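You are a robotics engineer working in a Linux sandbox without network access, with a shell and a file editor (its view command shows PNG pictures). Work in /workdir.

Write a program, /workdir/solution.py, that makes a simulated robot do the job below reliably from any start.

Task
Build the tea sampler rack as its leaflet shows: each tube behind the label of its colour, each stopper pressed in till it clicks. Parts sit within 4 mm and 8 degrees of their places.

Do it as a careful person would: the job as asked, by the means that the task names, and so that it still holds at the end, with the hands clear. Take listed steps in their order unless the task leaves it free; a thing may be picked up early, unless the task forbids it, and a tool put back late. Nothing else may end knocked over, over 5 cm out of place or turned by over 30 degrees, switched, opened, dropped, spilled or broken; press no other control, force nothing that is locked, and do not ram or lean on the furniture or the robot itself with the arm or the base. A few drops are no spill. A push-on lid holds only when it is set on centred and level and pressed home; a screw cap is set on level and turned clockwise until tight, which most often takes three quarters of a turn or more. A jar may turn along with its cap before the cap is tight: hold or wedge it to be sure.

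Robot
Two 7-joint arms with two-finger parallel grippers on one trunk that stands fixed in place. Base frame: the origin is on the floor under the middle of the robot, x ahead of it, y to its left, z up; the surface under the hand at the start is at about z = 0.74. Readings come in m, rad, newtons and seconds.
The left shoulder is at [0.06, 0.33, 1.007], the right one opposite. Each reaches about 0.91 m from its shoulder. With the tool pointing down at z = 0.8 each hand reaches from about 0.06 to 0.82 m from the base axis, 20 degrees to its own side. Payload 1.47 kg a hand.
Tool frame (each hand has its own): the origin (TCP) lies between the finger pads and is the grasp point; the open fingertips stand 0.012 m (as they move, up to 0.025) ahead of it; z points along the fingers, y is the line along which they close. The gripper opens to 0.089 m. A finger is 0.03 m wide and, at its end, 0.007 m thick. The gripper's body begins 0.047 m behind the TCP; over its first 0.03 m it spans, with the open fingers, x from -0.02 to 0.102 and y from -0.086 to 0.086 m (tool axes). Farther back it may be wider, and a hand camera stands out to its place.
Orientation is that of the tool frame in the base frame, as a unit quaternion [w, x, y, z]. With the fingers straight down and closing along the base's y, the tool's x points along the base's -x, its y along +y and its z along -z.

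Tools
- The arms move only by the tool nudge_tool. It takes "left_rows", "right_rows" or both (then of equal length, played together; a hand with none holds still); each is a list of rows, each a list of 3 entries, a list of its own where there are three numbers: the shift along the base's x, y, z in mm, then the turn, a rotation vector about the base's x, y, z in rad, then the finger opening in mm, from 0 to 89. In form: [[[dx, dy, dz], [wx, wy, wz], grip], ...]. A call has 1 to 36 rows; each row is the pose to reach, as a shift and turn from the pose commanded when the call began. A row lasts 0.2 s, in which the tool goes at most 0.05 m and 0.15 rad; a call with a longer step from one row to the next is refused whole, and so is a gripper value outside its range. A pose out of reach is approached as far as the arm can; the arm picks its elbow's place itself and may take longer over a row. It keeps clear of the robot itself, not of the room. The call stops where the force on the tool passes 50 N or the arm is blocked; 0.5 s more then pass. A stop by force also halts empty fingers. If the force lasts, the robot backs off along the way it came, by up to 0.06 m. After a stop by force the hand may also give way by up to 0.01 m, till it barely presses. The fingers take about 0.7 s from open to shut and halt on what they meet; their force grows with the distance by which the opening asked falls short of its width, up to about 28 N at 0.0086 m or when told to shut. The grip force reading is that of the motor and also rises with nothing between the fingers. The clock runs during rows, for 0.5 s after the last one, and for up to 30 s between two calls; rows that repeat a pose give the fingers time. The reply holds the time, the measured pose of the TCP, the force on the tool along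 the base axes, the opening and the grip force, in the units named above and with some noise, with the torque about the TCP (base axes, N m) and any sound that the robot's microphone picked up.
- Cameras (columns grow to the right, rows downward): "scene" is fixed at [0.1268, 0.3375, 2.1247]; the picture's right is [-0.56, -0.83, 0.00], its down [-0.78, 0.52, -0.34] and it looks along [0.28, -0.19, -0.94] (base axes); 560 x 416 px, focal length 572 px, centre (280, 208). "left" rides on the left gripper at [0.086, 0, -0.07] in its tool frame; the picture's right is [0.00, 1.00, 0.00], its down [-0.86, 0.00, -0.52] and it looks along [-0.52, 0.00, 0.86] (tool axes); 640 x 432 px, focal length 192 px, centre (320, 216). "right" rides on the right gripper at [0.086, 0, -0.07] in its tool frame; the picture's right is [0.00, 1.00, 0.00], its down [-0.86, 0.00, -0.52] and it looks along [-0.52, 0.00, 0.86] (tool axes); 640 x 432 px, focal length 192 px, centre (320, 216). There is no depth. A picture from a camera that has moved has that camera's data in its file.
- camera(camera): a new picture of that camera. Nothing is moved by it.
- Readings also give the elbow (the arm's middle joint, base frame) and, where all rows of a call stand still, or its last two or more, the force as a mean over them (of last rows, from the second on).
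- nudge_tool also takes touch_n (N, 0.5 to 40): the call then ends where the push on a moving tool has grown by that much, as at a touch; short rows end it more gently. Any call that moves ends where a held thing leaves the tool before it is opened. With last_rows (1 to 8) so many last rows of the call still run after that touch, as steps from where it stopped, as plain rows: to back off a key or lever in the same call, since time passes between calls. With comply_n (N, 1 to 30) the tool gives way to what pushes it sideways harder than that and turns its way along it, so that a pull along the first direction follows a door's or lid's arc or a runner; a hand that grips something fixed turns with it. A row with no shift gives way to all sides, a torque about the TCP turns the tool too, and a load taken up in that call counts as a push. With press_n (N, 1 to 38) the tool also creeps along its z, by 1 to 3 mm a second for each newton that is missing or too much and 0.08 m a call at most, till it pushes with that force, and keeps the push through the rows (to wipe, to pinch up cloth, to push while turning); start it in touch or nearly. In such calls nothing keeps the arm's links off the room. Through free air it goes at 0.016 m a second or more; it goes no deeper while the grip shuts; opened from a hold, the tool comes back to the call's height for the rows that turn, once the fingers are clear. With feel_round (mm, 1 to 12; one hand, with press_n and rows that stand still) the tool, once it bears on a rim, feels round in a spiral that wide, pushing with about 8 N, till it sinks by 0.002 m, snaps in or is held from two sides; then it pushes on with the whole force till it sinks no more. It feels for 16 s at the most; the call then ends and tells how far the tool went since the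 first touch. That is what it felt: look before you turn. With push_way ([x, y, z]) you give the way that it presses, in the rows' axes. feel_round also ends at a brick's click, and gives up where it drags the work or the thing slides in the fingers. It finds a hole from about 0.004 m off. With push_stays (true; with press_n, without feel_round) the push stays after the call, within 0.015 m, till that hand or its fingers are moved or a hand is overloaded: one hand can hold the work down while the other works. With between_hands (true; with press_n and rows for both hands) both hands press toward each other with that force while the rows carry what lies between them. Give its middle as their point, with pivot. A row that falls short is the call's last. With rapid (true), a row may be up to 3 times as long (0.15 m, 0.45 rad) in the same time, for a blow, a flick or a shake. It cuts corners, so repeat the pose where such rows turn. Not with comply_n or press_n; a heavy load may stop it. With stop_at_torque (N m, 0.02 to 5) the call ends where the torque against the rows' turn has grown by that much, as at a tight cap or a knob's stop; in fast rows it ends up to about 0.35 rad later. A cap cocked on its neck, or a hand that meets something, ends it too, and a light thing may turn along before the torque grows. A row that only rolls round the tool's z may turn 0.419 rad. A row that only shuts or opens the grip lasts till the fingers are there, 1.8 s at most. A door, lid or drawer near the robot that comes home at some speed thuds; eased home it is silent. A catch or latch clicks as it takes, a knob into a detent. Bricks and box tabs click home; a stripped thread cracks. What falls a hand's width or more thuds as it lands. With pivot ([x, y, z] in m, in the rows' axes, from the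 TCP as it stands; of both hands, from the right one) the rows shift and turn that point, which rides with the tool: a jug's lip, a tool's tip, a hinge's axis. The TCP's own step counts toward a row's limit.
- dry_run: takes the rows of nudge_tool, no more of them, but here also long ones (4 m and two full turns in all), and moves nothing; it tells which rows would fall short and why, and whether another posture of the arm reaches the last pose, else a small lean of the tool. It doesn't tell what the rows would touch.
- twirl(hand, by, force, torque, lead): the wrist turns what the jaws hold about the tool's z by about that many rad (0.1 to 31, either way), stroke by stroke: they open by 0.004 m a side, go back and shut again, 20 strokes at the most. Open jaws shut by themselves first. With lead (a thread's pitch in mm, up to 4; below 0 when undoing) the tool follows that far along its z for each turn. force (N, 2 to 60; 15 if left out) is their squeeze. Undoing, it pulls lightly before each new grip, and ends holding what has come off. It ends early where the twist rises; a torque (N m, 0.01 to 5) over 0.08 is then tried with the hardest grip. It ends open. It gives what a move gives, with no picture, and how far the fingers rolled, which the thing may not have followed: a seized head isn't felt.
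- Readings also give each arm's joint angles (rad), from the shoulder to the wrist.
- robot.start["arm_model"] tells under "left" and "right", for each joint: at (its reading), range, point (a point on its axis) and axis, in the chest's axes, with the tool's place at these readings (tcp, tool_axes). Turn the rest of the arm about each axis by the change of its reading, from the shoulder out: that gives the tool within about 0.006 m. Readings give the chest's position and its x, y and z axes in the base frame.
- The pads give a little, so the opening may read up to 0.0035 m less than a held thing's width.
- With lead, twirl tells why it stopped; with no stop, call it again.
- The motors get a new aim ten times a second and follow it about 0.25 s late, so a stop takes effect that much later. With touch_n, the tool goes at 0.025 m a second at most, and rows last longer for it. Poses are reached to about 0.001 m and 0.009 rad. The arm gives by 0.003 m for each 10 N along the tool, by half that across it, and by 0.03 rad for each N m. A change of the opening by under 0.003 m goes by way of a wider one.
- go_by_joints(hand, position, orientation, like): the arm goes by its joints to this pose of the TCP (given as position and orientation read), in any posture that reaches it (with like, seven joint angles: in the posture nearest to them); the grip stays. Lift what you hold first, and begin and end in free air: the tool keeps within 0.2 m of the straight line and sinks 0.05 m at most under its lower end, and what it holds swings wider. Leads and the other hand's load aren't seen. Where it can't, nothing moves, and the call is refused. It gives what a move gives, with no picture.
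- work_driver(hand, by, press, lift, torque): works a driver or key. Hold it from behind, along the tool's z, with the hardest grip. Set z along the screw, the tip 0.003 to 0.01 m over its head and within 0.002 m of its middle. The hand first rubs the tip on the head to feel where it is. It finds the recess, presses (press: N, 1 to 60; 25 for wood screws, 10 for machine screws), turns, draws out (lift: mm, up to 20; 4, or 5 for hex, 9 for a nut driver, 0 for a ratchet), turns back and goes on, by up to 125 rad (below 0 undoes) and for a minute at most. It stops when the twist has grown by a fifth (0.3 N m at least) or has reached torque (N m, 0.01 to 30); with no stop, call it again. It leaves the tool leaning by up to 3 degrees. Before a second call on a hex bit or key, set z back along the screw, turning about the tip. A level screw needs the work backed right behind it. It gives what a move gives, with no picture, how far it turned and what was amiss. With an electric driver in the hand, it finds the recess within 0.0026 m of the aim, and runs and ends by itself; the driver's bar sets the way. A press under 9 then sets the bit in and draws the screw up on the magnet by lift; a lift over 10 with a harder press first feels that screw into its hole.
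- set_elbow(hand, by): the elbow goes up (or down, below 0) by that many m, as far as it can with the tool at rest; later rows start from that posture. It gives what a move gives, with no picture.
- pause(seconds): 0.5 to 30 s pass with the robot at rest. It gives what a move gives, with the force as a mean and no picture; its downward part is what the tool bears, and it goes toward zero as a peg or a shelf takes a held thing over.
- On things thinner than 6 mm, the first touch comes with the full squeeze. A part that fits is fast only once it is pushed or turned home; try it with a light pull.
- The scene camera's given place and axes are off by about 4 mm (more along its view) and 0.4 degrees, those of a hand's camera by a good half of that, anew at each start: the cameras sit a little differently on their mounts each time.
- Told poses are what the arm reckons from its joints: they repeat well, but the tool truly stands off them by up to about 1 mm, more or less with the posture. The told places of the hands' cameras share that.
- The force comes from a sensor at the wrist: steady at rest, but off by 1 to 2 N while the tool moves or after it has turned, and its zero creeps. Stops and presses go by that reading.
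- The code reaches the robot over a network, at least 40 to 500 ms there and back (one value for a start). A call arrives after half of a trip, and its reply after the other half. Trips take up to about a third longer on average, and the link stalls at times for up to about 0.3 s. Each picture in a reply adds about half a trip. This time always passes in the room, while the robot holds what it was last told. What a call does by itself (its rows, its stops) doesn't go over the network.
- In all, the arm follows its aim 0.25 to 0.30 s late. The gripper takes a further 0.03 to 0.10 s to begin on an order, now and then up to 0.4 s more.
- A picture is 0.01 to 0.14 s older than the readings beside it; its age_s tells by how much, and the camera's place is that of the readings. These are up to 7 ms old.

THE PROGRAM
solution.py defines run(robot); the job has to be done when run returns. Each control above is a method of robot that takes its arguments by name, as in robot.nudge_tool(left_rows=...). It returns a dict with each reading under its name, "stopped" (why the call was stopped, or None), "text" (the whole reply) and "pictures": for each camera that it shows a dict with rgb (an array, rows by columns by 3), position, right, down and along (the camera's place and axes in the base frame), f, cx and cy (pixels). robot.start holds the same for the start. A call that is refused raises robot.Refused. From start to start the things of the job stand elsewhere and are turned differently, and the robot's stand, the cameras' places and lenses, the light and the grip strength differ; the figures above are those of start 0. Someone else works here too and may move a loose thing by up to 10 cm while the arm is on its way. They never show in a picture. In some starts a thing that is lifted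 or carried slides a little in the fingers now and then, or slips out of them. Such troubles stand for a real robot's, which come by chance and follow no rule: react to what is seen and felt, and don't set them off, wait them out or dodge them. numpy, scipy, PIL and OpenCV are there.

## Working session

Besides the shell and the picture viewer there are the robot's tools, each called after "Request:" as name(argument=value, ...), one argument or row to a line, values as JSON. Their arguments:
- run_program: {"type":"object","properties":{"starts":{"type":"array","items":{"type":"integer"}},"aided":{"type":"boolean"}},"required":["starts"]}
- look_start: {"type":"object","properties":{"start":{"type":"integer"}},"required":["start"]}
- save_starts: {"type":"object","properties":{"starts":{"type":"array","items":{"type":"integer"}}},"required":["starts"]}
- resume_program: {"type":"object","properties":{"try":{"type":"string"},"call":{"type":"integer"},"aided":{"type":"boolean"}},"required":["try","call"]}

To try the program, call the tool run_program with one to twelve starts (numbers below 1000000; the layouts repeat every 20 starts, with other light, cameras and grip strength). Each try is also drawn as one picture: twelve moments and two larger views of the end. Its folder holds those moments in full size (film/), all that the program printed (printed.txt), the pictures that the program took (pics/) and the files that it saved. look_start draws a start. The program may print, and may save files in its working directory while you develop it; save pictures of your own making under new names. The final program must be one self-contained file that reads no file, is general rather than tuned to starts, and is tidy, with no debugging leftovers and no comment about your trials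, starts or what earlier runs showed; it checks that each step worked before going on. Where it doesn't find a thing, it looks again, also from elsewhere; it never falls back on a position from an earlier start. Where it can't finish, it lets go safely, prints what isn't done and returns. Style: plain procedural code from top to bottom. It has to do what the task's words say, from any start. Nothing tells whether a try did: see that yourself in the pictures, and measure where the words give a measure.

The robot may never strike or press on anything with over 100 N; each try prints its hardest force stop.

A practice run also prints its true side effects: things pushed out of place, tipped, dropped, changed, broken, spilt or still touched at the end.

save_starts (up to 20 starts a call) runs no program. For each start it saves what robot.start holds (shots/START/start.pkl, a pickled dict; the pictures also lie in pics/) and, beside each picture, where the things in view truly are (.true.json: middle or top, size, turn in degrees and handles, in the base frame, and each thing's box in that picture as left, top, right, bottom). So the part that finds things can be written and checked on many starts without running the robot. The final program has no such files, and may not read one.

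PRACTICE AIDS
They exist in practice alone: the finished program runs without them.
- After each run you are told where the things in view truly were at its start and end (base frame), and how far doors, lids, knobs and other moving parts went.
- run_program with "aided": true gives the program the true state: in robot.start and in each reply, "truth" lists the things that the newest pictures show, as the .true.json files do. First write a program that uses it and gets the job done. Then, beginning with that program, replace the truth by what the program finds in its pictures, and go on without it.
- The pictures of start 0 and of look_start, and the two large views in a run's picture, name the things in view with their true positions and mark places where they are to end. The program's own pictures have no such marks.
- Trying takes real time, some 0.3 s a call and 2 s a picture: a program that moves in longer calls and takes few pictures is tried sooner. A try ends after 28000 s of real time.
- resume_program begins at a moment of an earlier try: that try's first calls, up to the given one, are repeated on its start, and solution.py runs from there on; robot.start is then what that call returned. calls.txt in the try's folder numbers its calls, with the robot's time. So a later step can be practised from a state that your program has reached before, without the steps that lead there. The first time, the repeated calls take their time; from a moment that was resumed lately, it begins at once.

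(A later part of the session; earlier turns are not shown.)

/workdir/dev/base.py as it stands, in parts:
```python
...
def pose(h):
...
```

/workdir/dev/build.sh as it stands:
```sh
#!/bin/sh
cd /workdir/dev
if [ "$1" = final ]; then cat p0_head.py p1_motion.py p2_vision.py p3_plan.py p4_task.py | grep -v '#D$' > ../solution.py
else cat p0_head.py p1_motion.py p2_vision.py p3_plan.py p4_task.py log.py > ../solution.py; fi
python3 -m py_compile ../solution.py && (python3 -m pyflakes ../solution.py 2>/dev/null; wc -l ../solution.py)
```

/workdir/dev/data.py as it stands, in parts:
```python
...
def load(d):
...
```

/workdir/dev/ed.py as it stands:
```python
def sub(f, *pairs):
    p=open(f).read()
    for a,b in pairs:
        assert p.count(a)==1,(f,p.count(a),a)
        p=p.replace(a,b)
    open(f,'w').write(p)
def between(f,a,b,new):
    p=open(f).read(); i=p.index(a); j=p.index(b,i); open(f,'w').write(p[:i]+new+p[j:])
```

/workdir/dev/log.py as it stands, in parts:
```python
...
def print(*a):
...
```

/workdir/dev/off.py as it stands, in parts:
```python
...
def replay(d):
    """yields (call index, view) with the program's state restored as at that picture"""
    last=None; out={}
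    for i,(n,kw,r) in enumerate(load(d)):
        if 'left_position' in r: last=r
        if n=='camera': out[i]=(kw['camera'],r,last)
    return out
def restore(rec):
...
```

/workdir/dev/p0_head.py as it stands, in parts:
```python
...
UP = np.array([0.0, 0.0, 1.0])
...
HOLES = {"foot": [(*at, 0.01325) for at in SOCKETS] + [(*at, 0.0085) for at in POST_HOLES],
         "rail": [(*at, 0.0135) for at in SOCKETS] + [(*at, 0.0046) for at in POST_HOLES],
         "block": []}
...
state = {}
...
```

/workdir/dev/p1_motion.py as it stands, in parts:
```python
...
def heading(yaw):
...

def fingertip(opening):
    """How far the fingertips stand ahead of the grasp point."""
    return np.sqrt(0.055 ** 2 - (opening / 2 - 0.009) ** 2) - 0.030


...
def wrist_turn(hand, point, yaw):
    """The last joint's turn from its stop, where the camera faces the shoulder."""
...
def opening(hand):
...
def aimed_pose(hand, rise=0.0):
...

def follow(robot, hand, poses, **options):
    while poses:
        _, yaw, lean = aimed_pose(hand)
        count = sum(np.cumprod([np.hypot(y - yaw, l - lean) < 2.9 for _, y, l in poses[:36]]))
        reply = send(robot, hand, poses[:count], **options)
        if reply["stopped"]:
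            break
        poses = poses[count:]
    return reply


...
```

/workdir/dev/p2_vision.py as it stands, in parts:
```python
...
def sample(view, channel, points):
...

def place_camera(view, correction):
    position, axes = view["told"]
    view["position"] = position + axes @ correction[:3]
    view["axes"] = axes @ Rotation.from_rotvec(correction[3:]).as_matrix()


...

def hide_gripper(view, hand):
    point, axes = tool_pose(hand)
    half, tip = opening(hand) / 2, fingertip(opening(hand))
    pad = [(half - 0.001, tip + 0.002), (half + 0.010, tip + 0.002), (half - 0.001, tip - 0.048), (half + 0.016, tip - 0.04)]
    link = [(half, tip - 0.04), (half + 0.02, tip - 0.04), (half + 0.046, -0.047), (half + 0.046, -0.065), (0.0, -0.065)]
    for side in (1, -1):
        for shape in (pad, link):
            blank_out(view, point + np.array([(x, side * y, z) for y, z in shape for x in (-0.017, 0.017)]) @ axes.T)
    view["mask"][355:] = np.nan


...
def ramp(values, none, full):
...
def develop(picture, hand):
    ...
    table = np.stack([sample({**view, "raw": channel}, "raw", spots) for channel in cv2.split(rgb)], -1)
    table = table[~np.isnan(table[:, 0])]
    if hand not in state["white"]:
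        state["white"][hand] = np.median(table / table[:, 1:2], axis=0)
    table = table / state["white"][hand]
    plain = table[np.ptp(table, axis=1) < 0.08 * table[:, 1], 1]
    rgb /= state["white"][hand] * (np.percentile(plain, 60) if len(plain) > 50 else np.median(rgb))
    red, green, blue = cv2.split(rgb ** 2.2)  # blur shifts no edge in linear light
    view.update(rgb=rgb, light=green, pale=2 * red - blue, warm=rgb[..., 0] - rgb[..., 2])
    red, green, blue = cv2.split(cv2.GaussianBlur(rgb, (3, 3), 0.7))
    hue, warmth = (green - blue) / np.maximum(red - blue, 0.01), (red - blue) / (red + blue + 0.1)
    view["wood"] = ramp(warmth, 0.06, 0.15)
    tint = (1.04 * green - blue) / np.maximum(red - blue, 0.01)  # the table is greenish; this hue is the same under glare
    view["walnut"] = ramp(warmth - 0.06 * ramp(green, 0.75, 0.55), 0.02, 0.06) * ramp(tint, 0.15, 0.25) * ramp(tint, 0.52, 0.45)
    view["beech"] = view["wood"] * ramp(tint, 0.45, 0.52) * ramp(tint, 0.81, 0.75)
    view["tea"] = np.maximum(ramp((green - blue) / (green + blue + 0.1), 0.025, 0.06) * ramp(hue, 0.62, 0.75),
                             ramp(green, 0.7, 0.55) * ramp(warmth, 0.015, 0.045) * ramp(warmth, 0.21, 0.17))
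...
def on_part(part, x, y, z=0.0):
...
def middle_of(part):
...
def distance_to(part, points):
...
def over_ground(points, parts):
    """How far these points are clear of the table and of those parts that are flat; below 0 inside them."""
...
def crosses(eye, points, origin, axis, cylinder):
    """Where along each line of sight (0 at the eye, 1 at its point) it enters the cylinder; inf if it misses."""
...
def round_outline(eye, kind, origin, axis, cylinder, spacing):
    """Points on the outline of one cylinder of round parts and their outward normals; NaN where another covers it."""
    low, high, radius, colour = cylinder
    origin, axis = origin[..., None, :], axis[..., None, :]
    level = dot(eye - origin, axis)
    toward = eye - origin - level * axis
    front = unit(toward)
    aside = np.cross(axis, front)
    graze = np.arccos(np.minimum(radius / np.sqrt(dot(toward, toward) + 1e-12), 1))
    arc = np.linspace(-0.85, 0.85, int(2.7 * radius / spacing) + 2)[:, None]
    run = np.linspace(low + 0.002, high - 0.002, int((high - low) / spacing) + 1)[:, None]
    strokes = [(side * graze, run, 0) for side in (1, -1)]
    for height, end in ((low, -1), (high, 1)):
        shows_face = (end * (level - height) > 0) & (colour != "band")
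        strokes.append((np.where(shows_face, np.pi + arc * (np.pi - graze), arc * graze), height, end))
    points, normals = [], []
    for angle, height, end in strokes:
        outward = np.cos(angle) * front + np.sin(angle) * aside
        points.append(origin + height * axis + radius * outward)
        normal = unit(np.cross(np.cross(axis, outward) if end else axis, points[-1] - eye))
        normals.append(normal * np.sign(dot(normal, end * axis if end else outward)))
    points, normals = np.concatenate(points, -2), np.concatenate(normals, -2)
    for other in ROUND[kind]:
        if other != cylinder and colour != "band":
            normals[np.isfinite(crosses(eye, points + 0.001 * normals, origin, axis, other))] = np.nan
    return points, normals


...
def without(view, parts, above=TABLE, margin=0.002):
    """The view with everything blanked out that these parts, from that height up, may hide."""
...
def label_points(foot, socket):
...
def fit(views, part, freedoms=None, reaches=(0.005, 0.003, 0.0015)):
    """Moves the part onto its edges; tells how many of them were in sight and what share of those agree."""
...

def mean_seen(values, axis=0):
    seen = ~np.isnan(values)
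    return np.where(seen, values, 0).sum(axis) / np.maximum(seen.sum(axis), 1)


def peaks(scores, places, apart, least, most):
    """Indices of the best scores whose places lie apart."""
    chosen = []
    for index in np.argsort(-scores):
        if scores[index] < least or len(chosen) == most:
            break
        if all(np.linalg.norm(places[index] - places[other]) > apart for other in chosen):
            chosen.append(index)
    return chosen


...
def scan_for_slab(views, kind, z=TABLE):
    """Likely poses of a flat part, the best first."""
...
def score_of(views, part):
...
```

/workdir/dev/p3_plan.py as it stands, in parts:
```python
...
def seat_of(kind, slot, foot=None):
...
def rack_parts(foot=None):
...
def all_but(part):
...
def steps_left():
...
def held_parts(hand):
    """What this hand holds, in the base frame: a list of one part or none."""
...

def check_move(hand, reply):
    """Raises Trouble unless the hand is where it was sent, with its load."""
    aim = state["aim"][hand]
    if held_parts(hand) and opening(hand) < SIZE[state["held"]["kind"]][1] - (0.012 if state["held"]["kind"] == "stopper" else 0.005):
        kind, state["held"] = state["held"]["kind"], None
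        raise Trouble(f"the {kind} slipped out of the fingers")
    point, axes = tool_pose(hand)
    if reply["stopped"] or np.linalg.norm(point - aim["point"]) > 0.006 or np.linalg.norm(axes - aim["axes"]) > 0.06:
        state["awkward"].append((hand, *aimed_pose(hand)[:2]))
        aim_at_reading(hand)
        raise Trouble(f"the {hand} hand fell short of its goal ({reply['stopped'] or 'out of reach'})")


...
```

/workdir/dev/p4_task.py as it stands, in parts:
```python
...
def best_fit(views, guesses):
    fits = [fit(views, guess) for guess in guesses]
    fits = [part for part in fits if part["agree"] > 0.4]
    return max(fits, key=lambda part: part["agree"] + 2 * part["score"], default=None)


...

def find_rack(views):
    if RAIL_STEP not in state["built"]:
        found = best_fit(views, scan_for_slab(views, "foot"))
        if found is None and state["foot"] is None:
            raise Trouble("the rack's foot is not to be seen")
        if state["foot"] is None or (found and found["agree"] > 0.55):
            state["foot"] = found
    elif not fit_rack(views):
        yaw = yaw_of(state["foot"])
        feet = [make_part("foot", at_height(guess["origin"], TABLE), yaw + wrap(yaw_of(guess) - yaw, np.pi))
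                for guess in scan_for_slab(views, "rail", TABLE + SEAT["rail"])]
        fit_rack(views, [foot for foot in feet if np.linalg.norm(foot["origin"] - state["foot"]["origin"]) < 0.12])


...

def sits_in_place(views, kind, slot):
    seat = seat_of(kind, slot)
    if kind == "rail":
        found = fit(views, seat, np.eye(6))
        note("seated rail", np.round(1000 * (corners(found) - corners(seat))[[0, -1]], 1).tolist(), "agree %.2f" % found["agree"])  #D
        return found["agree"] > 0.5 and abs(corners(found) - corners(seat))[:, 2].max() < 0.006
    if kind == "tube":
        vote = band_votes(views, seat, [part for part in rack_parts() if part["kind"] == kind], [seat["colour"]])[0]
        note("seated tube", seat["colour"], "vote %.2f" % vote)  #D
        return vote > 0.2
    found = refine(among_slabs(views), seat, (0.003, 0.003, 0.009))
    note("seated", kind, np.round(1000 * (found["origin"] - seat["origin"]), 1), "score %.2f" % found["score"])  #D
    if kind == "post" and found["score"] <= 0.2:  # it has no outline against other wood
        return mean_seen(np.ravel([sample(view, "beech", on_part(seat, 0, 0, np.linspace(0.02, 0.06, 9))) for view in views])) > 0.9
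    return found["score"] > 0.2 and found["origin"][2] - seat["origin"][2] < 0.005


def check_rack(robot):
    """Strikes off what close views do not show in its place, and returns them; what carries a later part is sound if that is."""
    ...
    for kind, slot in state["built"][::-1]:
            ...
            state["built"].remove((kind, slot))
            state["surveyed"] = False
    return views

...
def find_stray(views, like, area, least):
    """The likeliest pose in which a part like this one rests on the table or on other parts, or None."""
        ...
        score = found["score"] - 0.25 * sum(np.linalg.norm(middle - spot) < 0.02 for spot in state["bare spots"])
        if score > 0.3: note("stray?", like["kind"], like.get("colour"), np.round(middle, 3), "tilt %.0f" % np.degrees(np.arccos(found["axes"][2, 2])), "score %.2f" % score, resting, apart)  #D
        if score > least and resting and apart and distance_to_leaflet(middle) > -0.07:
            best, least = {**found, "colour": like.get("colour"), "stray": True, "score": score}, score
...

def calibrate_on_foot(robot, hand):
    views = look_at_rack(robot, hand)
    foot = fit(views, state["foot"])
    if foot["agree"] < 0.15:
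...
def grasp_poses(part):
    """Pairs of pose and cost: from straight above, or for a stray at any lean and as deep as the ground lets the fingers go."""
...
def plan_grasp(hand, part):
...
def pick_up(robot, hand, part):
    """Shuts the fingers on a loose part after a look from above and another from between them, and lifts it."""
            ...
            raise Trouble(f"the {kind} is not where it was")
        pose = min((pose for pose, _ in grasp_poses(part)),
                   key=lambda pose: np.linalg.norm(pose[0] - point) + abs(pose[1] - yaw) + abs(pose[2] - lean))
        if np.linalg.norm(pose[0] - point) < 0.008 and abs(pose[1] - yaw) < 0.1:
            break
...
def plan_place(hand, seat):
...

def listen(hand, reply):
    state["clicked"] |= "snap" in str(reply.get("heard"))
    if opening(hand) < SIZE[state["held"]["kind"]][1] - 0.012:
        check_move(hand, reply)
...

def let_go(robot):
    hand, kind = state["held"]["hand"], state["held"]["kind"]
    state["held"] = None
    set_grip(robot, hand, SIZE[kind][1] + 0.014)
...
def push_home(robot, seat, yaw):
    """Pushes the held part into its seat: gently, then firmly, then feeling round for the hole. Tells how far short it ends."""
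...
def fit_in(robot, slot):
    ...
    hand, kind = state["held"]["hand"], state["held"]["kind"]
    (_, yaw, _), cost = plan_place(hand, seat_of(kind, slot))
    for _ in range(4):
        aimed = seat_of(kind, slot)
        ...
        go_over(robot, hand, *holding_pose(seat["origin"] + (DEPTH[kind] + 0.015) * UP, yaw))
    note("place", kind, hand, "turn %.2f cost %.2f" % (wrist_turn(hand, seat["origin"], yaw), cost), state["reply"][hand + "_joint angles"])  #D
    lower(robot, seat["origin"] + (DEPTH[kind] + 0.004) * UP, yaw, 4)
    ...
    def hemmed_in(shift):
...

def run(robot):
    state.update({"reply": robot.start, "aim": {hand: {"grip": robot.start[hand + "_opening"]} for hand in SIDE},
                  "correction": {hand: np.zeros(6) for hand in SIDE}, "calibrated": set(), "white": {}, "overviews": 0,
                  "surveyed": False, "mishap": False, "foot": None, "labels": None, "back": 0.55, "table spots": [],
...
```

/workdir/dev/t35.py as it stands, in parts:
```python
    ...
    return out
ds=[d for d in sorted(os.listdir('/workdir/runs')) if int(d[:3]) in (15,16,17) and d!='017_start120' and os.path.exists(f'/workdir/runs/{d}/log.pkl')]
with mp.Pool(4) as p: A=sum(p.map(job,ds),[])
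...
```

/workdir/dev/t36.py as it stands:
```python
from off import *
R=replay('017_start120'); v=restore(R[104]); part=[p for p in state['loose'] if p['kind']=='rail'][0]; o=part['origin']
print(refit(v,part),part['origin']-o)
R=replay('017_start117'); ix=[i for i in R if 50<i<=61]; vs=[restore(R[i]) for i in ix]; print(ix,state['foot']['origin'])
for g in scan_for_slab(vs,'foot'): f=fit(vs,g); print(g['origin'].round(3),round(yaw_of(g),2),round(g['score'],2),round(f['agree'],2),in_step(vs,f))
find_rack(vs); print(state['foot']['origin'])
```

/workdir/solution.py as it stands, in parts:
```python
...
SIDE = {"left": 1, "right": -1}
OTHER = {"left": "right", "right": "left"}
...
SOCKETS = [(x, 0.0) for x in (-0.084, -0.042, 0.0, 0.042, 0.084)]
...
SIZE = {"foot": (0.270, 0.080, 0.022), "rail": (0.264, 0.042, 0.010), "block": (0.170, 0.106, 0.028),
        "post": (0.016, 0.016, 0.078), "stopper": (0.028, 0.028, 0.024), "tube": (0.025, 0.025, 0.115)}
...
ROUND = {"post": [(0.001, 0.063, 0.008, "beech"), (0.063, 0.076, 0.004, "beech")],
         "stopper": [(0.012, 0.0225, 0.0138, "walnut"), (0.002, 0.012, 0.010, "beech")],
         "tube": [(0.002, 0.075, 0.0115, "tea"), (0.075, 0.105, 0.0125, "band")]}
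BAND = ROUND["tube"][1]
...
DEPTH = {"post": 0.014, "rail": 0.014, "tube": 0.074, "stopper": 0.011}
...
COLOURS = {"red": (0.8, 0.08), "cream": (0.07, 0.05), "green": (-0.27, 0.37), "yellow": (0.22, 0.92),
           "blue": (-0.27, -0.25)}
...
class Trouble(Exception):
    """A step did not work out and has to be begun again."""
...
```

View /workdir/tmp/m.png

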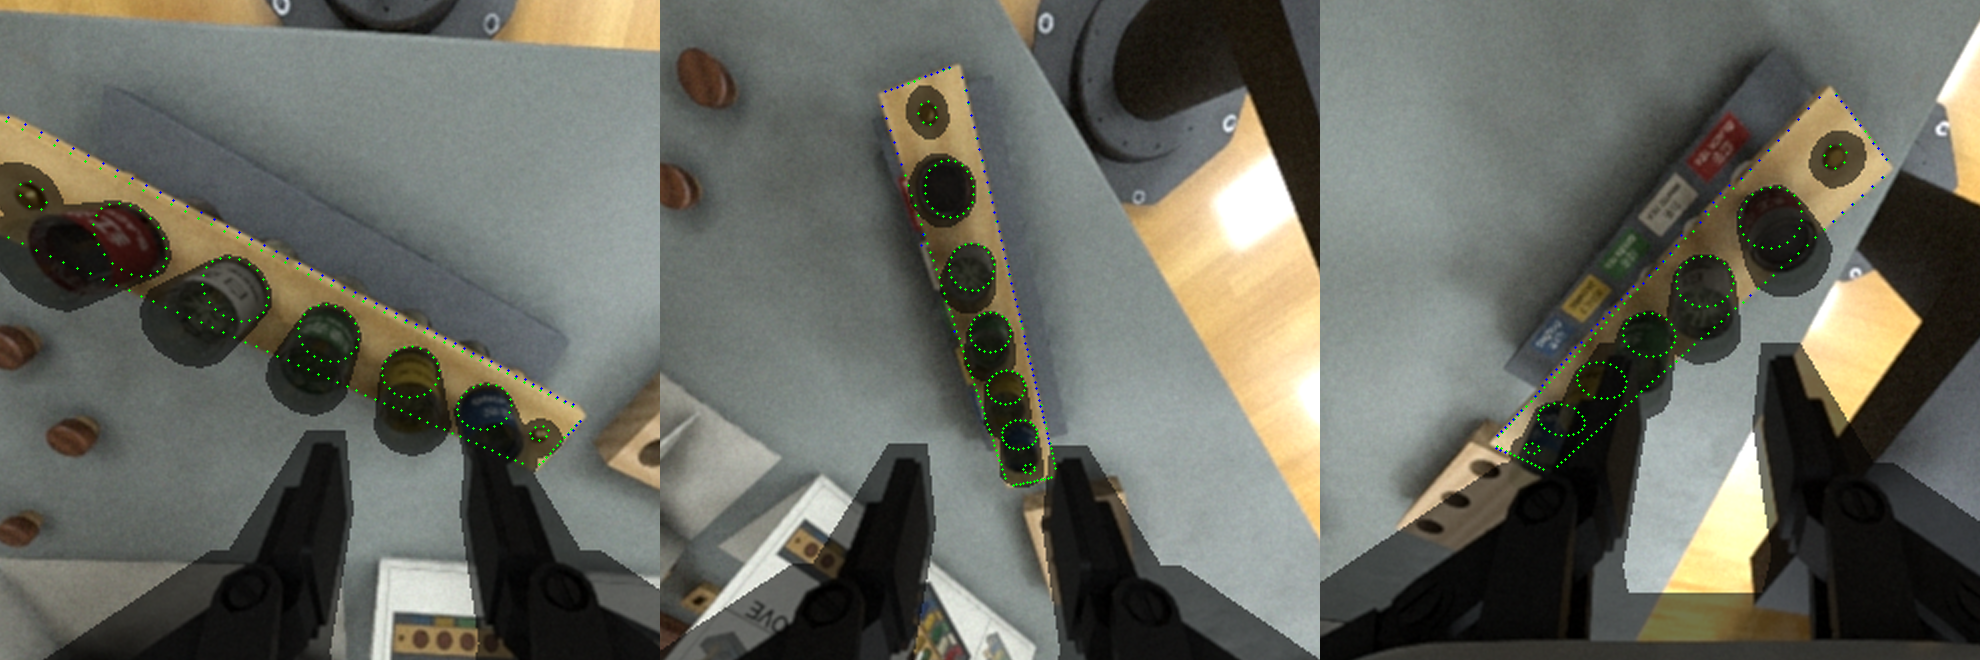

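```bash
cd /workdir/dev && cat > t38.py <<'EOF'
# multi-view rail fits: final rack check, first survey, stray inspections
from off import *
import os,off,multiprocessing as mp
off.note=lambda *a:None
def job(d):
    out=[]; R=replay(d); ix=sorted(R)
    if len(ix)<8 or 'state' not in R[ix[-1]][1]: return out
    vs=[restore(R[i]) for i in ix[-3:]]
    if len(state['built'])==13:
        guide=[p for p in rack_parts() if p['kind'] in HOLES][-1]
        f=fit([without(v,rack_parts(),guide['origin'][2]+0.01) for v in vs],guide); out.append(('final',round(f['agree'],2),f['sought'],round(1000*np.linalg.norm(f['origin']-guide['origin']),1),d))
    vs=[restore(R[i]) for i in ix[:4]]; t=[t for v in vs for t in v['truth'] or [] if t['name'].endswith('rail')]
    restore(R[ix[4]]); state['loose']=[p for p in state['loose'] if p['kind'] in('block','tube')]
    vs=[without(v,all_but(None)) for v in vs]; f=best_fit(vs,scan_for_slab(vs,'rail'))
    if t: out.append(('first',round(f['agree'],2) if f else 0,f['sought'] if f else 0,round(1000*np.hypot(*(f['origin']-t[0]['centre'])[:2]),1) if f else 999,d))
    for k in range(4,len(ix)-2):
        recs=[R[i] for i in ix[k:k+3]]; s=recs[0][1]['state']; st=[p for p in s['loose'] if p['kind']=='rail' and 'stray' in p]
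        if st and s['surveyed'] and all(abs(r[2][r[0]+'_opening']-0.06)<0.001 and r[2][r[0]+'_position'][2]>0.9 for r in recs) and ix[k+2]-ix[k]<6:
            vs=[restore(r) for r in recs]; part=[p for p in state['loose'] if p['kind']=='rail'][0]; p=middle_of(part)
            t=[t for v in vs for t in v['truth'] or [] if t['name'].endswith('rail')]
            f=find_stray(vs,part,(p-0.08,p+0.08),0.2)
            if t: out.append(('stray',round(f['score'],2) if f else 0,t[0]['tilt'],round(1000*np.linalg.norm(middle_of(f)-t[0]['centre']),1) if f else 999,round(np.degrees(np.arccos(f['axes'][2,2]))) if f else 0,d,ix[k]))
    return out
ds=[d for d in sorted(os.listdir('/workdir/runs')) if int(d[:3])>=12 and os.path.exists(f'/workdir/runs/{d}/log.pkl')]
with mp.Pool(2) as p: A=sum(p.map(job,ds),[])
for k in ('final','first'):
    a=[r[1:] for r in A if r[0]==k]; print(k,len(a),'low',sorted(a)[:6],'\n  err',sorted(a,key=lambda r:-r[2])[:4])
for r in A:
    if r[0]=='stray': print(r)
EOF
time python3 t38.py 2>&1 | sed 's/np.float64//g'; python3 - <<'EOF'
from ed import *
between('p2_vision.py','''    if part["kind"] != "foot":
        for side in (1, -1):''','''    points, off = on_part(part, *np.transpose(spots))''','''    size = np.array([length, width])
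    for across, side in product((0, 1) if part["kind"] != "foot" else (), (1, -1)):
        off, along = side * np.eye(3)[across], np.eye(3)[1 - across]
        if part["kind"] == "rail" and (eye - part["origin"]) @ part["axes"] @ off > size[across] / 2 + 0.01:
            continue  # this side's face would pass for the upper face
        for run in np.arange(0.0045, size[1 - across] - 0.004, (0.003, 0.005)[across]) - size[1 - across] / 2:
            spots.append(off * size[across] / 2 + run * along + height * UP)
            offs.append(off)
''')
EOF
python3 t38.py 2>&1 | sed 's/np.float64//g'
```

```text
final 29 low [((0.61), np.int64(176), (0.7), '016_start112'), ((0.63), np.int64(186), (1.2), '018_start120'), ((0.7), np.int64(169), (0.2), '016_start111'), ((0.72), np.int64(169), (0.3), '015_start102'), ((0.72), np.int64(174), (3.5), '017_start117'), ((0.73), np.int64(157), (2.4), '018_start129')] 
  err [((0.84), np.int64(166), (3.8), '015_start101'), ((0.76), np.int64(200), (3.7), '015_start103'), ((0.72), np.int64(174), (3.5), '017_start117'), ((0.86), np.int64(164), (3.2), '018_start121')]
first 47 low [((0.48), np.int64(964), (1.2), '014_start3'), ((0.5), np.int64(882), (2.0), '017_start118'), ((0.5), np.int64(907), (3.9), '014_start9'), ((0.53), np.int64(976), (4.3), '015_start101'), ((0.54), np.int64(973), (6.4), '018_start121'), ((0.56), np.int64(961), (4.4), '018_start127')] 
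  err [((0.54), np.int64(973), (6.4), '018_start121'), ((0.66), np.int64(964), (6.1), '018_start126'), ((0.57), np.int64(907), (5.7), '015_start109'), ((1.0), np.int64(964), (5.0), '017_start116')]
('stray', (1.0), 0, (0.8), 0, '013_start13', 145)
('stray', (1.0), 5, (1.2), 5, '013_start13', 178)
('stray', (1.0), 0, (1.0), 0, '013_start13', 197)
('stray', (0.9), 0, (1.5), 1, '013_start18', 251)
('stray', (0.96), 0, (1.1), 2, '013_start18', 273)
('stray', (1.0), 0, (1.4), 1, '013_start2', 199)
('stray', (1.0), 0, (0.4), 0, '014_start9', 27)
('stray', (1.0), 0, (0.8), 0, '015_start100', 85)
('stray', (0.9), 0, (3.1), 1, '017_start120', 134)
('stray', (0.93), 0, (1.8), 1, '017_start120', 136)
('stray', (0.97), 0, (2.6), 1, '017_start120', 138)
('stray', (0.94), 0, (0.7), 0, '017_start120', 155)
('stray', (0.96), 0, (0.8), 0, '017_start120', 157)
('stray', (0.95), 0, (0.5), 1, '017_start120', 159)
('stray', (0.89), 0, (0.6), 0, '017_start120', 206)
('stray', (0.94), 0, (0.7), 0, '017_start120', 208)
('stray', (0.91), 0, (0.8), 1, '017_start120', 210)
('stray', (0.97), 0, (0.7), 0, '017_start120', 229)
('stray', (1.0), 0, (2.3), 0, '017_start120', 256)
('stray', (0.98), 0, (1.7), 1, '017_start120', 258)
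('stray', (0.98), 0, (1.8), 0, '017_start120', 260)
('stray', (0.96), 0, (1.2), 1, '017_start120', 279)
('stray', (0.96), 0, (0.7), 0, '017_start120', 304)
('stray', (0.96), 0, (0.8), 1, '017_start120', 306)
('stray', (0.95), 0, (1.0), 1, '017_start120', 308)
('stray', (0.96), 0, (0.8), 0, '017_start120', 326)
('stray', (0.97), 0, (0.8), 1, '017_start120', 328)
('stray', (0.96), 0, (1.4), 0, '017_start120', 330)
('stray', (0.97), 0, (0.6), 0, '017_start120', 348)
('stray', (0.87), 0, (0.5), 1, '017_start120', 375)
('stray', (0.93), 0, (0.3), 1, '017_start120', 377)
('stray', (0.86), 0, (0.6), 2, '017_start120', 379)
('stray', (1.0), 0, (1.8), 0, '018_start122', 82)
('stray', (1.0), 0, (1.3), 0, '018_start122', 128)
final 29 low [((0.92), np.int64(91), (1.2), '018_start120'), ((0.96), np.int64(76), (0.1), '017_start118'), ((0.96), np.int64(80), (0.6), '016_start113'), ((0.97), np.int64(66), (2.5), '018_start129'), ((0.97), np.int64(70), (0.2), '016_start111'), ((0.98), np.int64(56), (3.7), '015_start103')] 
  err [((0.98), np.int64(56), (3.7), '015_start103'), ((1.0), np.int64(51), (2.5), '017_start117'), ((0.97), np.int64(66), (2.5), '018_start129'), ((0.99), np.int64(85), (2.4), '018_start130')]
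first 47 low [((0.48), np.int64(880), (4.2), '015_start101'), ((0.5), np.int64(718), (4.0), '014_start9'), ((0.53), np.int64(697), (2.2), '017_start118'), ((0.55), np.int64(877), (6.4), '018_start121'), ((0.56), np.int64(761), (4.4), '018_start127'), ((0.58), np.int64(718), (5.7), '015_start109')] 
  err [((0.55), np.int64(877), (6.4), '018_start121'), ((0.65), np.int64(764), (6.2), '018_start126'), ((0.58), np.int64(718), (5.7), '015_start109'), ((1.0), np.int64(816), (5.0), '017_start116')]
('stray', (1.0), 0, (0.8), 0, '013_start13', 145)
('stray', (1.0), 5, (1.1), 5, '013_start13', 178)
('stray', (1.0), 0, (1.0), 0, '013_start13', 197)
('stray', (1.0), 0, (1.5), 0, '013_start18', 251)
('stray', (0.97), 0, (1.2), 0, '013_start18', 273)
('stray', (1.0), 0, (1.4), 1, '013_start2', 199)
('stray', (1.0), 0, (0.3), 0, '014_start9', 27)
('stray', (1.0), 0, (0.8), 0, '015_start100', 85)
('stray', (0.92), 0, (4.7), 1, '017_start120', 134)
('stray', (0.95), 0, (1.8), 0, '017_start120', 136)
('stray', (0.96), 0, (2.5), 0, '017_start120', 138)
('stray', (0.95), 0, (0.7), 0, '017_start120', 155)
('stray', (0.97), 0, (0.6), 1, '017_start120', 157)
('stray', (0.96), 0, (0.5), 1, '017_start120', 159)
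('stray', (0.94), 0, (0.5), 1, '017_start120', 206)
('stray', (0.96), 0, (0.9), 1, '017_start120', 208)
('stray', (0.95), 0, (0.8), 1, '017_start120', 210)
('stray', (0.97), 0, (0.7), 1, '017_start120', 229)
('stray', (1.0), 0, (2.7), 1, '017_start120', 256)
('stray', (0.98), 0, (1.6), 1, '017_start120', 258)
('stray', (0.98), 0, (1.7), 0, '017_start120', 260)
('stray', (0.96), 0, (1.2), 0, '017_start120', 279)
('stray', (0.98), 0, (0.7), 0, '017_start120', 304)
('stray', (0.98), 0, (0.9), 0, '017_start120', 306)
('stray', (0.97), 0, (1.0), 1, '017_start120', 308)
('stray', (0.97), 0, (0.7), 0, '017_start120', 326)
('stray', (0.97), 0, (0.8), 1, '017_start120', 328)
('stray', (0.96), 0, (1.1), 1, '017_start120', 330)
('stray', (0.97), 0, (0.6), 0, '017_start120', 348)
('stray', (0.95), 0, (0.9), 1, '017_start120', 375)
('stray', (0.95), 0, (0.3), 1, '017_start120', 377)
('stray', (0.93), 0, (0.5), 1, '017_start120', 379)
('stray', (1.0), 0, (1.8), 1, '018_start122', 82)
('stray', (1.0), 0, (1.3), 1, '018_start122', 128)
real	2m24.213s
user	3m30.816s
sys	0m1.731s
```

```bash
cd /workdir/dev && python3 - <<'EOF'
from ed import *
sub('p4_task.py',('''if part["agree"] > 0.4]''','''if part["agree"] > 0.3]'''))
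sub('p2_vision.py',('''view.update(rgb=rgb, light=green''','''view.update(light=green'''))
EOF
./build.sh final; awk 'length>130{print FILENAME": "FNR": "length": "$0}' ../solution.py | cut -c1-210; python3 - <<'EOF'
import ast,re
src=open('/workdir/solution.py').read(); t=ast.parse(src)
names=[n.name for n in t.body if isinstance(n,(ast.FunctionDef,ast.ClassDef))]+[x.id for n in t.body if isinstance(n,ast.Assign) for tt in n.targets for x in ast.walk(tt) if isinstance(x,ast.Name)]
print('unused',[n for n in names if len(re.findall(r'\b'+n+r'\b',src))<2])
for f in t.body:
    if isinstance(f,ast.FunctionDef):
        st={x.id for x in ast.walk(f) if isinstance(x,ast.Name) and isinstance(x.ctx,ast.Store)}|{a.arg for a in f.args.args}
        ld={x.id for x in ast.walk(f) if isinstance(x,ast.Name) and isinstance(x.ctx,ast.Load)}
        if st-ld-{'_'}: print(f.name,st-ld-{'_'})
print([f.name for f in t.body if isinstance(f,ast.FunctionDef) and not ast.get_docstring(f) and f.end_lineno-f.lineno>6])
EOF
```

```text
1555 ../solution.py
../solution.py: 264: 131:     view["cream"] = ramp(warmth, 0.025, 0.05) * ramp(warmth, 0.22, 0.16) * ramp(abs(hue - 0.5), 0.2, 0.12) * ramp(green, 0.4, 0.55)
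../solution.py: 471: 146:         votes = np.ravel([sample(view, colour, label_points(part, socket)) for view in views for socket, colour in zip(SOCKETS, state["labels"])])
../solution.py: 550: 136:         return [("shade", from_hole < -0.002, 1), ("shade", plain, -1), ("wood", plain, -1), ("vivid", labels, 1), ("vivid", plain, -1)]
../solution.py: 567: 134:         score = sum(cv2.filter2D(maps[name], -1, sum(w * mask / mask.sum() for n, mask, w in regions if n == name).astype(np.float32))
../solution.py: 590: 138:             entries = [crosses(view["position"], inside, origins[..., None, :], axes[..., None, :], each) for each in ROUND[part["kind"]]]
../solution.py: 686: 150:         nearer = [other for other in others if np.linalg.norm(other["origin"] - view["position"]) < np.linalg.norm(tube["origin"] - view["position"])]
../solution.py: 687: 143:         angle, height = np.meshgrid(np.arctan2(toward[1], toward[0]) + np.linspace(-1, 1, 7), np.linspace(BAND[0] + 0.004, BAND[1] - 0.004, 5))
../solution.py: 721: 145:     votes = [[mean_seen(np.ravel([sample(view, name, label_points(foot, socket)) for view in views])) for name in COLOURS] for socket in SOCKETS]
../solution.py: 849: 134:     if held_parts(hand) and opening(hand) < SIZE[state["held"]["kind"]][1] - (0.012 if state["held"]["kind"] == "stopper" else 0.005):
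../solution.py: 874: 132:     stations = [start] + [(np.minimum(point, [farthest, np.inf, np.inf]), yaw, lean) for point, yaw, lean in (start, goal)] + [goal]
../solution.py: 875: 141:     stations = [start] + [b for a, b in zip(stations, stations[1:]) if np.linalg.norm(a[0] - b[0]) + abs(a[1] - b[1]) + abs(a[2] - b[2]) > 0]
../solution.py: 998: 132:         return mean_seen(np.ravel([sample(view, "beech", on_part(seat, 0, 0, np.linspace(0.02, 0.06, 9))) for view in views])) > 0.9
../solution.py: 1034: 143:         apart = over_ground(middle, others) > 0 and all(distance_to(other, spine).min() > -0.004 for other in others if other["kind"] in ROUND)
../solution.py: 1171: 133:             if found["agree"] + (0.15 if kind == "rail" else score_of([view], found)) > (1.45 if search and kind != "rail" else 0.9):
../solution.py: 1313: 136:     if push_home(robot, seat, yaw) > (DEPTH[kind] - 0.002 if kind == "stopper" else 0.004):  # a stopper pulled back would lift its tube
../solution.py: 1326: 131:     """A free place amid those where parts have stood, which one of these hands reaches, and the yaw to set the held part there."""
../solution.py: 1342: 144:             choices += [((point, y, lean), cost + 0.1 * abs(y - aimed_pose(hand)[1])) for y in yaw + 2 * np.pi * np.arange(-2, 2) if gap > 0.01]
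../solution.py: 1418: 135:     way = min((heading(angle) for angle in np.arange(24) * np.pi / 12), key=lambda way: hemmed_in(0.005 * way) + hemmed_in(0.02 * way))
../solution.py: 1437: 142:         follow(robot, hand, [(point + share * stroke + max(share - 1, 0) * 0.015 * UP, yaw, lean) for share in (0.2, 0.45, 0.7, 1, 1.3, 1.6)])
../solution.py: 1474: 137:     choices = [(plan_grasp(hand, part)[1] + min(placing[hand], 5 + placing[OTHER[hand]]), hand, part) for hand in SIDE for part in parts]
../solution.py: 1555: 132:     print("The rack is built." if state["done"] else "Not done: " + ", ".join([kind for kind, _ in steps_left()] + ["last check."]))
unused []
fit_in {'cost'}
['follow', 'hide_gripper', 'find_rack', 'sits_in_place', 'calibrate_on_foot', 'let_go', 'run']
```

```bash
cd /workdir/dev && python3 - <<'EOF'
from ed import *
sub('p1_motion.py',
('''def follow(robot, hand, poses, **options):
''','''def follow(robot, hand, poses, **options):
    """Goes through any number of poses, in as many calls as it takes, till one is stopped."""
'''))
sub('p2_vision.py',
('''def hide_gripper(view, hand):
''','''def hide_gripper(view, hand):
    """Blanks out the fingers, their links and the gripper's body along the picture's lower edge."""
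'''),
('''    view["cream"] = ramp(warmth, 0.025, 0.05) * ramp(warmth, 0.22, 0.16) * ramp(abs(hue - 0.5), 0.2, 0.12) * ramp(green, 0.4, 0.55)
''','''    faintly_warm = ramp(warmth, 0.025, 0.05) * ramp(warmth, 0.22, 0.16)
    view["cream"] = faintly_warm * ramp(abs(hue - 0.5), 0.2, 0.12) * ramp(green, 0.4, 0.55)
'''),
('''        votes = np.ravel([sample(view, colour, label_points(part, socket)) for view in views for socket, colour in zip(SOCKETS, state["labels"])])
        return ramp(mean_seen(np.append(votes, np.ones(5))), 0.1, 0.3)
''','''        votes = [sample(view, colour, label_points(part, at)) for view in views for at, colour in zip(SOCKETS, state["labels"])]
        return ramp(mean_seen(np.append(votes, np.ones(5))), 0.1, 0.3)
'''),
('''        return [("shade", from_hole < -0.002, 1), ("shade", plain, -1), ("wood", plain, -1), ("vivid", labels, 1), ("vivid", plain, -1)]
''','''        return [("shade", from_hole < -0.002, 1), ("vivid", labels, 1)] + [(name, plain, -1) for name in ("shade", "wood", "vivid")]
'''),
('''        score = sum(cv2.filter2D(maps[name], -1, sum(w * mask / mask.sum() for n, mask, w in regions if n == name).astype(np.float32))
                    for name in channels)
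''','''        kernels = {name: sum(weight * mask / mask.sum() for key, mask, weight in regions if key == name) for name in channels}
        score = sum(cv2.filter2D(maps[name], -1, kernels[name].astype(np.float32)) for name in channels)
'''),
('''            entries = [crosses(view["position"], inside, origins[..., None, :], axes[..., None, :], each) for each in ROUND[part["kind"]]]
''','''            entries = [crosses(view["position"], inside, origins[..., None, :], axes[..., None, :], each)
                       for each in ROUND[part["kind"]]]
'''),
('''        nearer = [other for other in others if np.linalg.norm(other["origin"] - view["position"]) < np.linalg.norm(tube["origin"] - view["position"])]
        angle, height = np.meshgrid(np.arctan2(toward[1], toward[0]) + np.linspace(-1, 1, 7), np.linspace(BAND[0] + 0.004, BAND[1] - 0.004, 5))
''','''        distance = np.linalg.norm(tube["origin"] - view["position"])
        nearer = [other for other in others if np.linalg.norm(other["origin"] - view["position"]) < distance]
        angle = np.arctan2(toward[1], toward[0]) + np.linspace(-1, 1, 7)
        height = np.linspace(BAND[0] + 0.004, BAND[1] - 0.004, 5)[:, None]
'''),
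('''    votes = [[mean_seen(np.ravel([sample(view, name, label_points(foot, socket)) for view in views])) for name in COLOURS] for socket in SOCKETS]
''','''    votes = [[share_of(views, name, label_points(foot, socket)) for name in COLOURS] for socket in SOCKETS]
'''),
('''def peaks(scores''','''def share_of(views, channel, points):
    """A channel's mean over those of these points that are in sight."""
    return mean_seen(np.ravel([sample(view, channel, points) for view in views]))


def peaks(scores'''))
p=open('p2_vision.py').read()
i=p.index('def mean_seen'); j=p.index('def peaks'); blk=p[i:j]; p=p[:i]+p[j:]
k=p.index('def place_camera'); open('p2_vision.py','w').write(p[:k]+blk+p[k:])
sub('p3_plan.py',
('''    aim = state["aim"][hand]
    if held_parts(hand) and opening(hand) < SIZE[state["held"]["kind"]][1] - (0.012 if state["held"]["kind"] == "stopper" else 0.005):
        kind, state["held"] = state["held"]["kind"], None
        raise Trouble(f"the {kind} slipped out of the fingers")
''','''    aim = state["aim"][hand]
    for part in held_parts(hand):
        if opening(hand) < SIZE[part["kind"]][1] - (0.012 if part["kind"] == "stopper" else 0.005):
            state["held"] = None
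            raise Trouble(f"the {part['kind']} slipped out of the fingers")
'''),
('''def check_move(hand, reply):''','''def apart(pose, other):
    """A rough measure of how far two poses differ in place, yaw and lean."""
    return np.linalg.norm(pose[0] - other[0]) + abs(pose[1] - other[1]) + abs(pose[2] - other[2])


def check_move(hand, reply):'''),
('''    stations = [start] + [(np.minimum(point, [farthest, np.inf, np.inf]), yaw, lean) for point, yaw, lean in (start, goal)] + [goal]
    stations = [start] + [b for a, b in zip(stations, stations[1:]) if np.linalg.norm(a[0] - b[0]) + abs(a[1] - b[1]) + abs(a[2] - b[2]) > 0]
''','''    drawn_back = [(np.minimum(point, [farthest, np.inf, np.inf]), yaw, lean) for point, yaw, lean in (start, goal)]
    stations = [start] + [b for a, b in zip([start] + drawn_back, drawn_back + [goal]) if apart(a, b) > 0]
'''),
('''    aim = state["aim"][hand]
    if np.linalg.norm(aim["point"] - point) + abs(aim["yaw"] - yaw) + abs(aim["lean"] - lean) > 0.0005:
''','''    if apart(aimed_pose(hand), goal) > 0.0005:
'''))
sub('p4_task.py',
('''def find_rack(views):
''','''def find_rack(views):
    """Finds the rack anywhere on the table: by its foot, or by the rail once that covers the foot."""
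'''),
('''def sits_in_place(views, kind, slot):
''','''def sits_in_place(views, kind, slot):
    """Whether these views show the part down in its seat; a tube is known by its band's colour."""
'''),
('''        return mean_seen(np.ravel([sample(view, "beech", on_part(seat, 0, 0, np.linspace(0.02, 0.06, 9))) for view in views])) > 0.9
''','''        return share_of(views, "beech", on_part(seat, 0, 0, np.linspace(0.02, 0.06, 9))) > 0.9
'''),
('''        apart = over_ground(middle, others) > 0 and all(distance_to(other, spine).min() > -0.004 for other in others if other["kind"] in ROUND)
''','''        overlaps = any(distance_to(other, spine).min() < -0.004 for other in others if other["kind"] in ROUND)
        free = over_ground(middle, others) > 0 and not overlaps
'''),
('''resting, apart)  #D''','''resting, free)  #D'''),
('''resting and apart and''','''resting and free and'''),
('''def calibrate_on_foot(robot, hand):
''','''def calibrate_on_foot(robot, hand):
    """Corrects this hand's camera, and the foot's place, by close views of the foot."""
'''),
('''            if found["agree"] + (0.15 if kind == "rail" else score_of([view], found)) > (1.45 if search and kind != "rail" else 0.9):
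''','''            if found["agree"] > (0.75 if kind == "rail" else (1.45 if search else 0.9) - score_of([view], found)):
'''),
('''        pose = min((pose for pose, _ in grasp_poses(part)),
                   key=lambda pose: np.linalg.norm(pose[0] - point) + abs(pose[1] - yaw) + abs(pose[2] - lean))
''','''        pose = min((pose for pose, _ in grasp_poses(part)), key=lambda pose: apart(pose, (point, yaw, lean)))
'''),
('''def listen(hand, reply):
''','''def listen(hand, reply):
    """Notes a click, and raises Trouble if the fingers have lost their load."""
'''),
('''def let_go(robot):
''','''def let_go(robot):
    """Opens the fingers a little and lifts them clear of the part."""
'''),
('''    (_, yaw, _), cost = plan_place(hand, seat_of(kind, slot))
''','''    (_, yaw, _), _ = plan_place(hand, seat_of(kind, slot))
'''),
('''"turn %.2f cost %.2f" % (wrist_turn(hand, seat["origin"], yaw), cost)''','''"turn %.2f" % wrist_turn(hand, seat["origin"], yaw)'''),
('''    if push_home(robot, seat, yaw) > (DEPTH[kind] - 0.002 if kind == "stopper" else 0.004):  # a stopper pulled back would lift its tube
''','''    may_lack = DEPTH[kind] - 0.002 if kind == "stopper" else 0.004  # a stopper pulled back would lift its tube
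    if push_home(robot, seat, yaw) > may_lack:
'''),
('''    """A free place amid those where parts have stood, which one of these hands reaches, and the yaw to set the held part there."""
''','''    """A free place for the held part amid those where parts have stood, in reach of one of these hands; and the yaw for it."""
'''),
('''            choices += [((point, y, lean), cost + 0.1 * abs(y - aimed_pose(hand)[1])) for y in yaw + 2 * np.pi * np.arange(-2, 2) if gap > 0.01]
''','''            if gap > 0.01:
                choices += [((point, y, lean), cost + 0.1 * abs(y - aimed_pose(hand)[1])) for y in yaw + 2 * np.pi * np.arange(-2, 2)]
'''),
('''    way = min((heading(angle) for angle in np.arange(24) * np.pi / 12), key=lambda way: hemmed_in(0.005 * way) + hemmed_in(0.02 * way))
''','''    way = min(map(heading, np.arange(24) * np.pi / 12), key=lambda way: hemmed_in(0.005 * way) + hemmed_in(0.02 * way))
'''),
('''        follow(robot, hand, [(point + share * stroke + max(share - 1, 0) * 0.015 * UP, yaw, lean) for share in (0.2, 0.45, 0.7, 1, 1.3, 1.6)])
''','''        shifts = [share * stroke + max(share - 1, 0) * 0.015 * UP for share in (0.2, 0.45, 0.7, 1, 1.3, 1.6)]
        follow(robot, hand, [(point + shift, yaw, lean) for shift in shifts])
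'''),
('''    choices = [(plan_grasp(hand, part)[1] + min(placing[hand], 5 + placing[OTHER[hand]]), hand, part) for hand in SIDE for part in parts]
    _, hand, part = min(choices, key=lambda choice: choice[0])
    pick_up(robot, hand, part)
    if placing[hand] > 5 + placing[OTHER[hand]]:
''','''    passing = {hand: 5 + placing[OTHER[hand]] for hand in SIDE}
    hand, part = min(product(SIDE, parts), key=lambda pair: plan_grasp(*pair)[1] + min(placing[pair[0]], passing[pair[0]]))
    pick_up(robot, hand, part)
    if passing[hand] < placing[hand]:
'''),
('''def run(robot):
''','''def run(robot):
    """Works through the leaflet, one checked move at a time, till the rack is built or nothing gets on any more."""
'''),
('''    print("The rack is built." if state["done"] else "Not done: " + ", ".join([kind for kind, _ in steps_left()] + ["last check."]))
''','''    if state["done"]:
        print("The rack is built.")
    else:
        print("Not done: " + ", ".join([kind for kind, _ in steps_left()] + ["the last check."]))
'''))
EOF
grep -n 'apart' p*.py | cut -c1-150; ./build.sh final; awk 'length>130{print FNR": "length": "$0}' ../solution.py | cut -c1-210; python3 t36.py | tail -3
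```

```text
p2_vision.py:360:def peaks(scores, places, apart, least, most):
p2_vision.py:361:    """Indices of the best scores whose places lie apart."""
p2_vision.py:366:        if all(np.linalg.norm(places[index] - places[other]) > apart for other in chosen):
p3_plan.py:125:def apart(pose, other):
p3_plan.py:160:    stations = [start] + [b for a, b in zip([start] + drawn_back, drawn_back + [goal]) if apart(a, b) > 0]
p3_plan.py:184:    if apart(aimed_pose(hand), goal) > 0.0005:
p4_task.py:293:        pose = min((pose for pose, _ in grasp_poses(part)), key=lambda pose: apart(pose, (point, yaw, lean)))
1583 ../solution.py
558: 132:         return [("shade", from_hole < -0.002, 1), ("vivid", labels, 1)] + [(name, plain, -1) for name in ("shade", "wood", "vivid")]
1365: 134:                 choices += [((point, y, lean), cost + 0.1 * abs(y - aimed_pose(hand)[1])) for y in yaw + 2 * np.pi * np.arange(-2, 2)]
[0.369 0.07  0.74 ] 1.45 0.58 0.0 0.0
[ 0.147 -0.266  0.74 ] 1.55 0.58 0.09 0.674806325190722
[0.36342402 0.02855015 0.74      ]
```

```bash
cd /workdir/dev && sed -i 's/\bapart(/pose_gap(/g' p3_plan.py p4_task.py && python3 - <<'EOF'
from ed import *
sub('p2_vision.py',
('''        return [("shade", from_hole < -0.002, 1), ("vivid", labels, 1)] + [(name, plain, -1) for name in ("shade", "wood", "vivid")]
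''','''        marks = [("shade", from_hole < -0.002, 1), ("vivid", labels, 1)]
        return marks + [(name, plain, -1) for name in ("shade", "wood", "vivid")]
'''))
sub('p4_task.py',
('''            if gap > 0.01:
                choices += [((point, y, lean), cost + 0.1 * abs(y - aimed_pose(hand)[1])) for y in yaw + 2 * np.pi * np.arange(-2, 2)]
''','''            for way in (yaw + 2 * np.pi * np.arange(-2, 2) if gap > 0.01 else []):
                choices.append(((point, way, lean), cost + 0.1 * abs(way - aimed_pose(hand)[1])))
'''))
EOF
./build.sh final; python3 - <<'EOF'
import ast,re,builtins
src=open('/workdir/solution.py').read(); t=ast.parse(src)
top={n.name for n in t.body if isinstance(n,(ast.FunctionDef,ast.ClassDef))}|{x.id for n in t.body if isinstance(n,ast.Assign) for tt in n.targets for x in ast.walk(tt) if isinstance(x,ast.Name)}
imp={'product','cv2','np','least_squares','linear_sum_assignment','Rotation'}
for f in t.body:
    if isinstance(f,ast.FunctionDef):
        st={x.id for x in ast.walk(f) if isinstance(x,ast.Name) and isinstance(x.ctx,ast.Store)}|{a.arg for a in ast.walk(f) if isinstance(a,ast.arg)}|{x.name for x in ast.walk(f) if isinstance(x,(ast.FunctionDef,ast.ExceptHandler)) and x is not f}
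        ld={x.id for x in ast.walk(f) if isinstance(x,ast.Name) and isinstance(x.ctx,ast.Load)}
        if st&(top|imp): print('shadow',f.name,st&(top|imp))
        if ld-st-top-imp-set(dir(builtins)): print('undefined',f.name,ld-st-top-imp-set(dir(builtins)))
EOF
grep -n '#' ../solution.py | grep -v '^[0-9]*:# ---' | cut -c1-170; cp ../solution.py /workdir/dev/final_v1.py
```

```text
1584 ../solution.py
shadow fingertip {'opening'}
shadow round_outline {'run'}
shadow slab_outline {'run'}
15:# The kit, in metres. A part's origin is the middle of its underside.
26:# Round parts as cylinders of (from, to, radius, colour), the most telling one first.
34:# The grasp point and the seat in the rack, as heights over the part's underside and over the table.
37:# How far a part goes in from where it first meets the rack.
39:# How far the hand may lean just over the table, and from what tilt a part that is let go still rights itself.
43:# The tilt of a stopper that rests on the rims of its head and its plug.
45:# Colours as the logarithms of red to green and of green to blue.
49:# Places of the left hand as (x, y, yaw), mirrored for the right one.
261:    red, green, blue = cv2.split(rgb ** 2.2)  # blur shifts no edge in linear light
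266:    tint = (1.04 * green - blue) / np.maximum(red - blue, 0.01)  # the table is greenish; this hue is the same under glare
401:            continue  # this side's face would pass for the upper face
1016:    if kind == "post" and found["score"] <= 0.2:  # it has no outline against other wood
1280:    if np.linalg.norm(tool_pose(hand)[0] - aimed_pose(hand)[0]) > 0.002:  # pressing shifts the commanded pose
1287:    beyond = 0.004 if kind == "stopper" else 0.002  # the arm gives
1319:        if kind == "rail":  # it would hide the foot
1335:    may_lack = DEPTH[kind] - 0.002 if kind == "stopper" else 0.004  # a stopper pulled back would lift its tube
```

```bash
cd /workdir/dev && python3 - <<'EOF'
from ed import *
sub('p0_head.py',('def fingertip(opening):','def fingertip(gap):'),('(opening / 2 - 0.009)','(gap / 2 - 0.009)'),('"""How far the fingertips stand ahead of the grasp point."""','"""How far the fingertips stand ahead of the grasp point, with this gap between them."""')) if 'def fingertip' in open('p0_head.py').read() else sub('p1_motion.py',('def fingertip(opening):','def fingertip(gap):'),('(opening / 2 - 0.009)','(gap / 2 - 0.009)'),('"""How far the fingertips stand ahead of the grasp point."""','"""How far the fingertips stand ahead of the grasp point, with this gap between them."""'))
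sub('p2_vision.py',('    run = np.linspace(low + 0.002','    heights = np.linspace(low + 0.002'),('(side * graze, run, 0)','(side * graze, heights, 0)'),
('for run in np.arange(0.0045','for shift in np.arange(0.0045'),('+ run * along +','+ shift * along +'))
EOF
./build.sh final; cp ../solution.py final_v1.py; python3 t36.py | head -3
```

```text
1584 ../solution.py
rail  [ 3.4 -2. ] agree 0.00 of 210 
rail search [20.7 80.3] agree 1.00 of 150 
True [0.02066465 0.08027532 0.        ]
```

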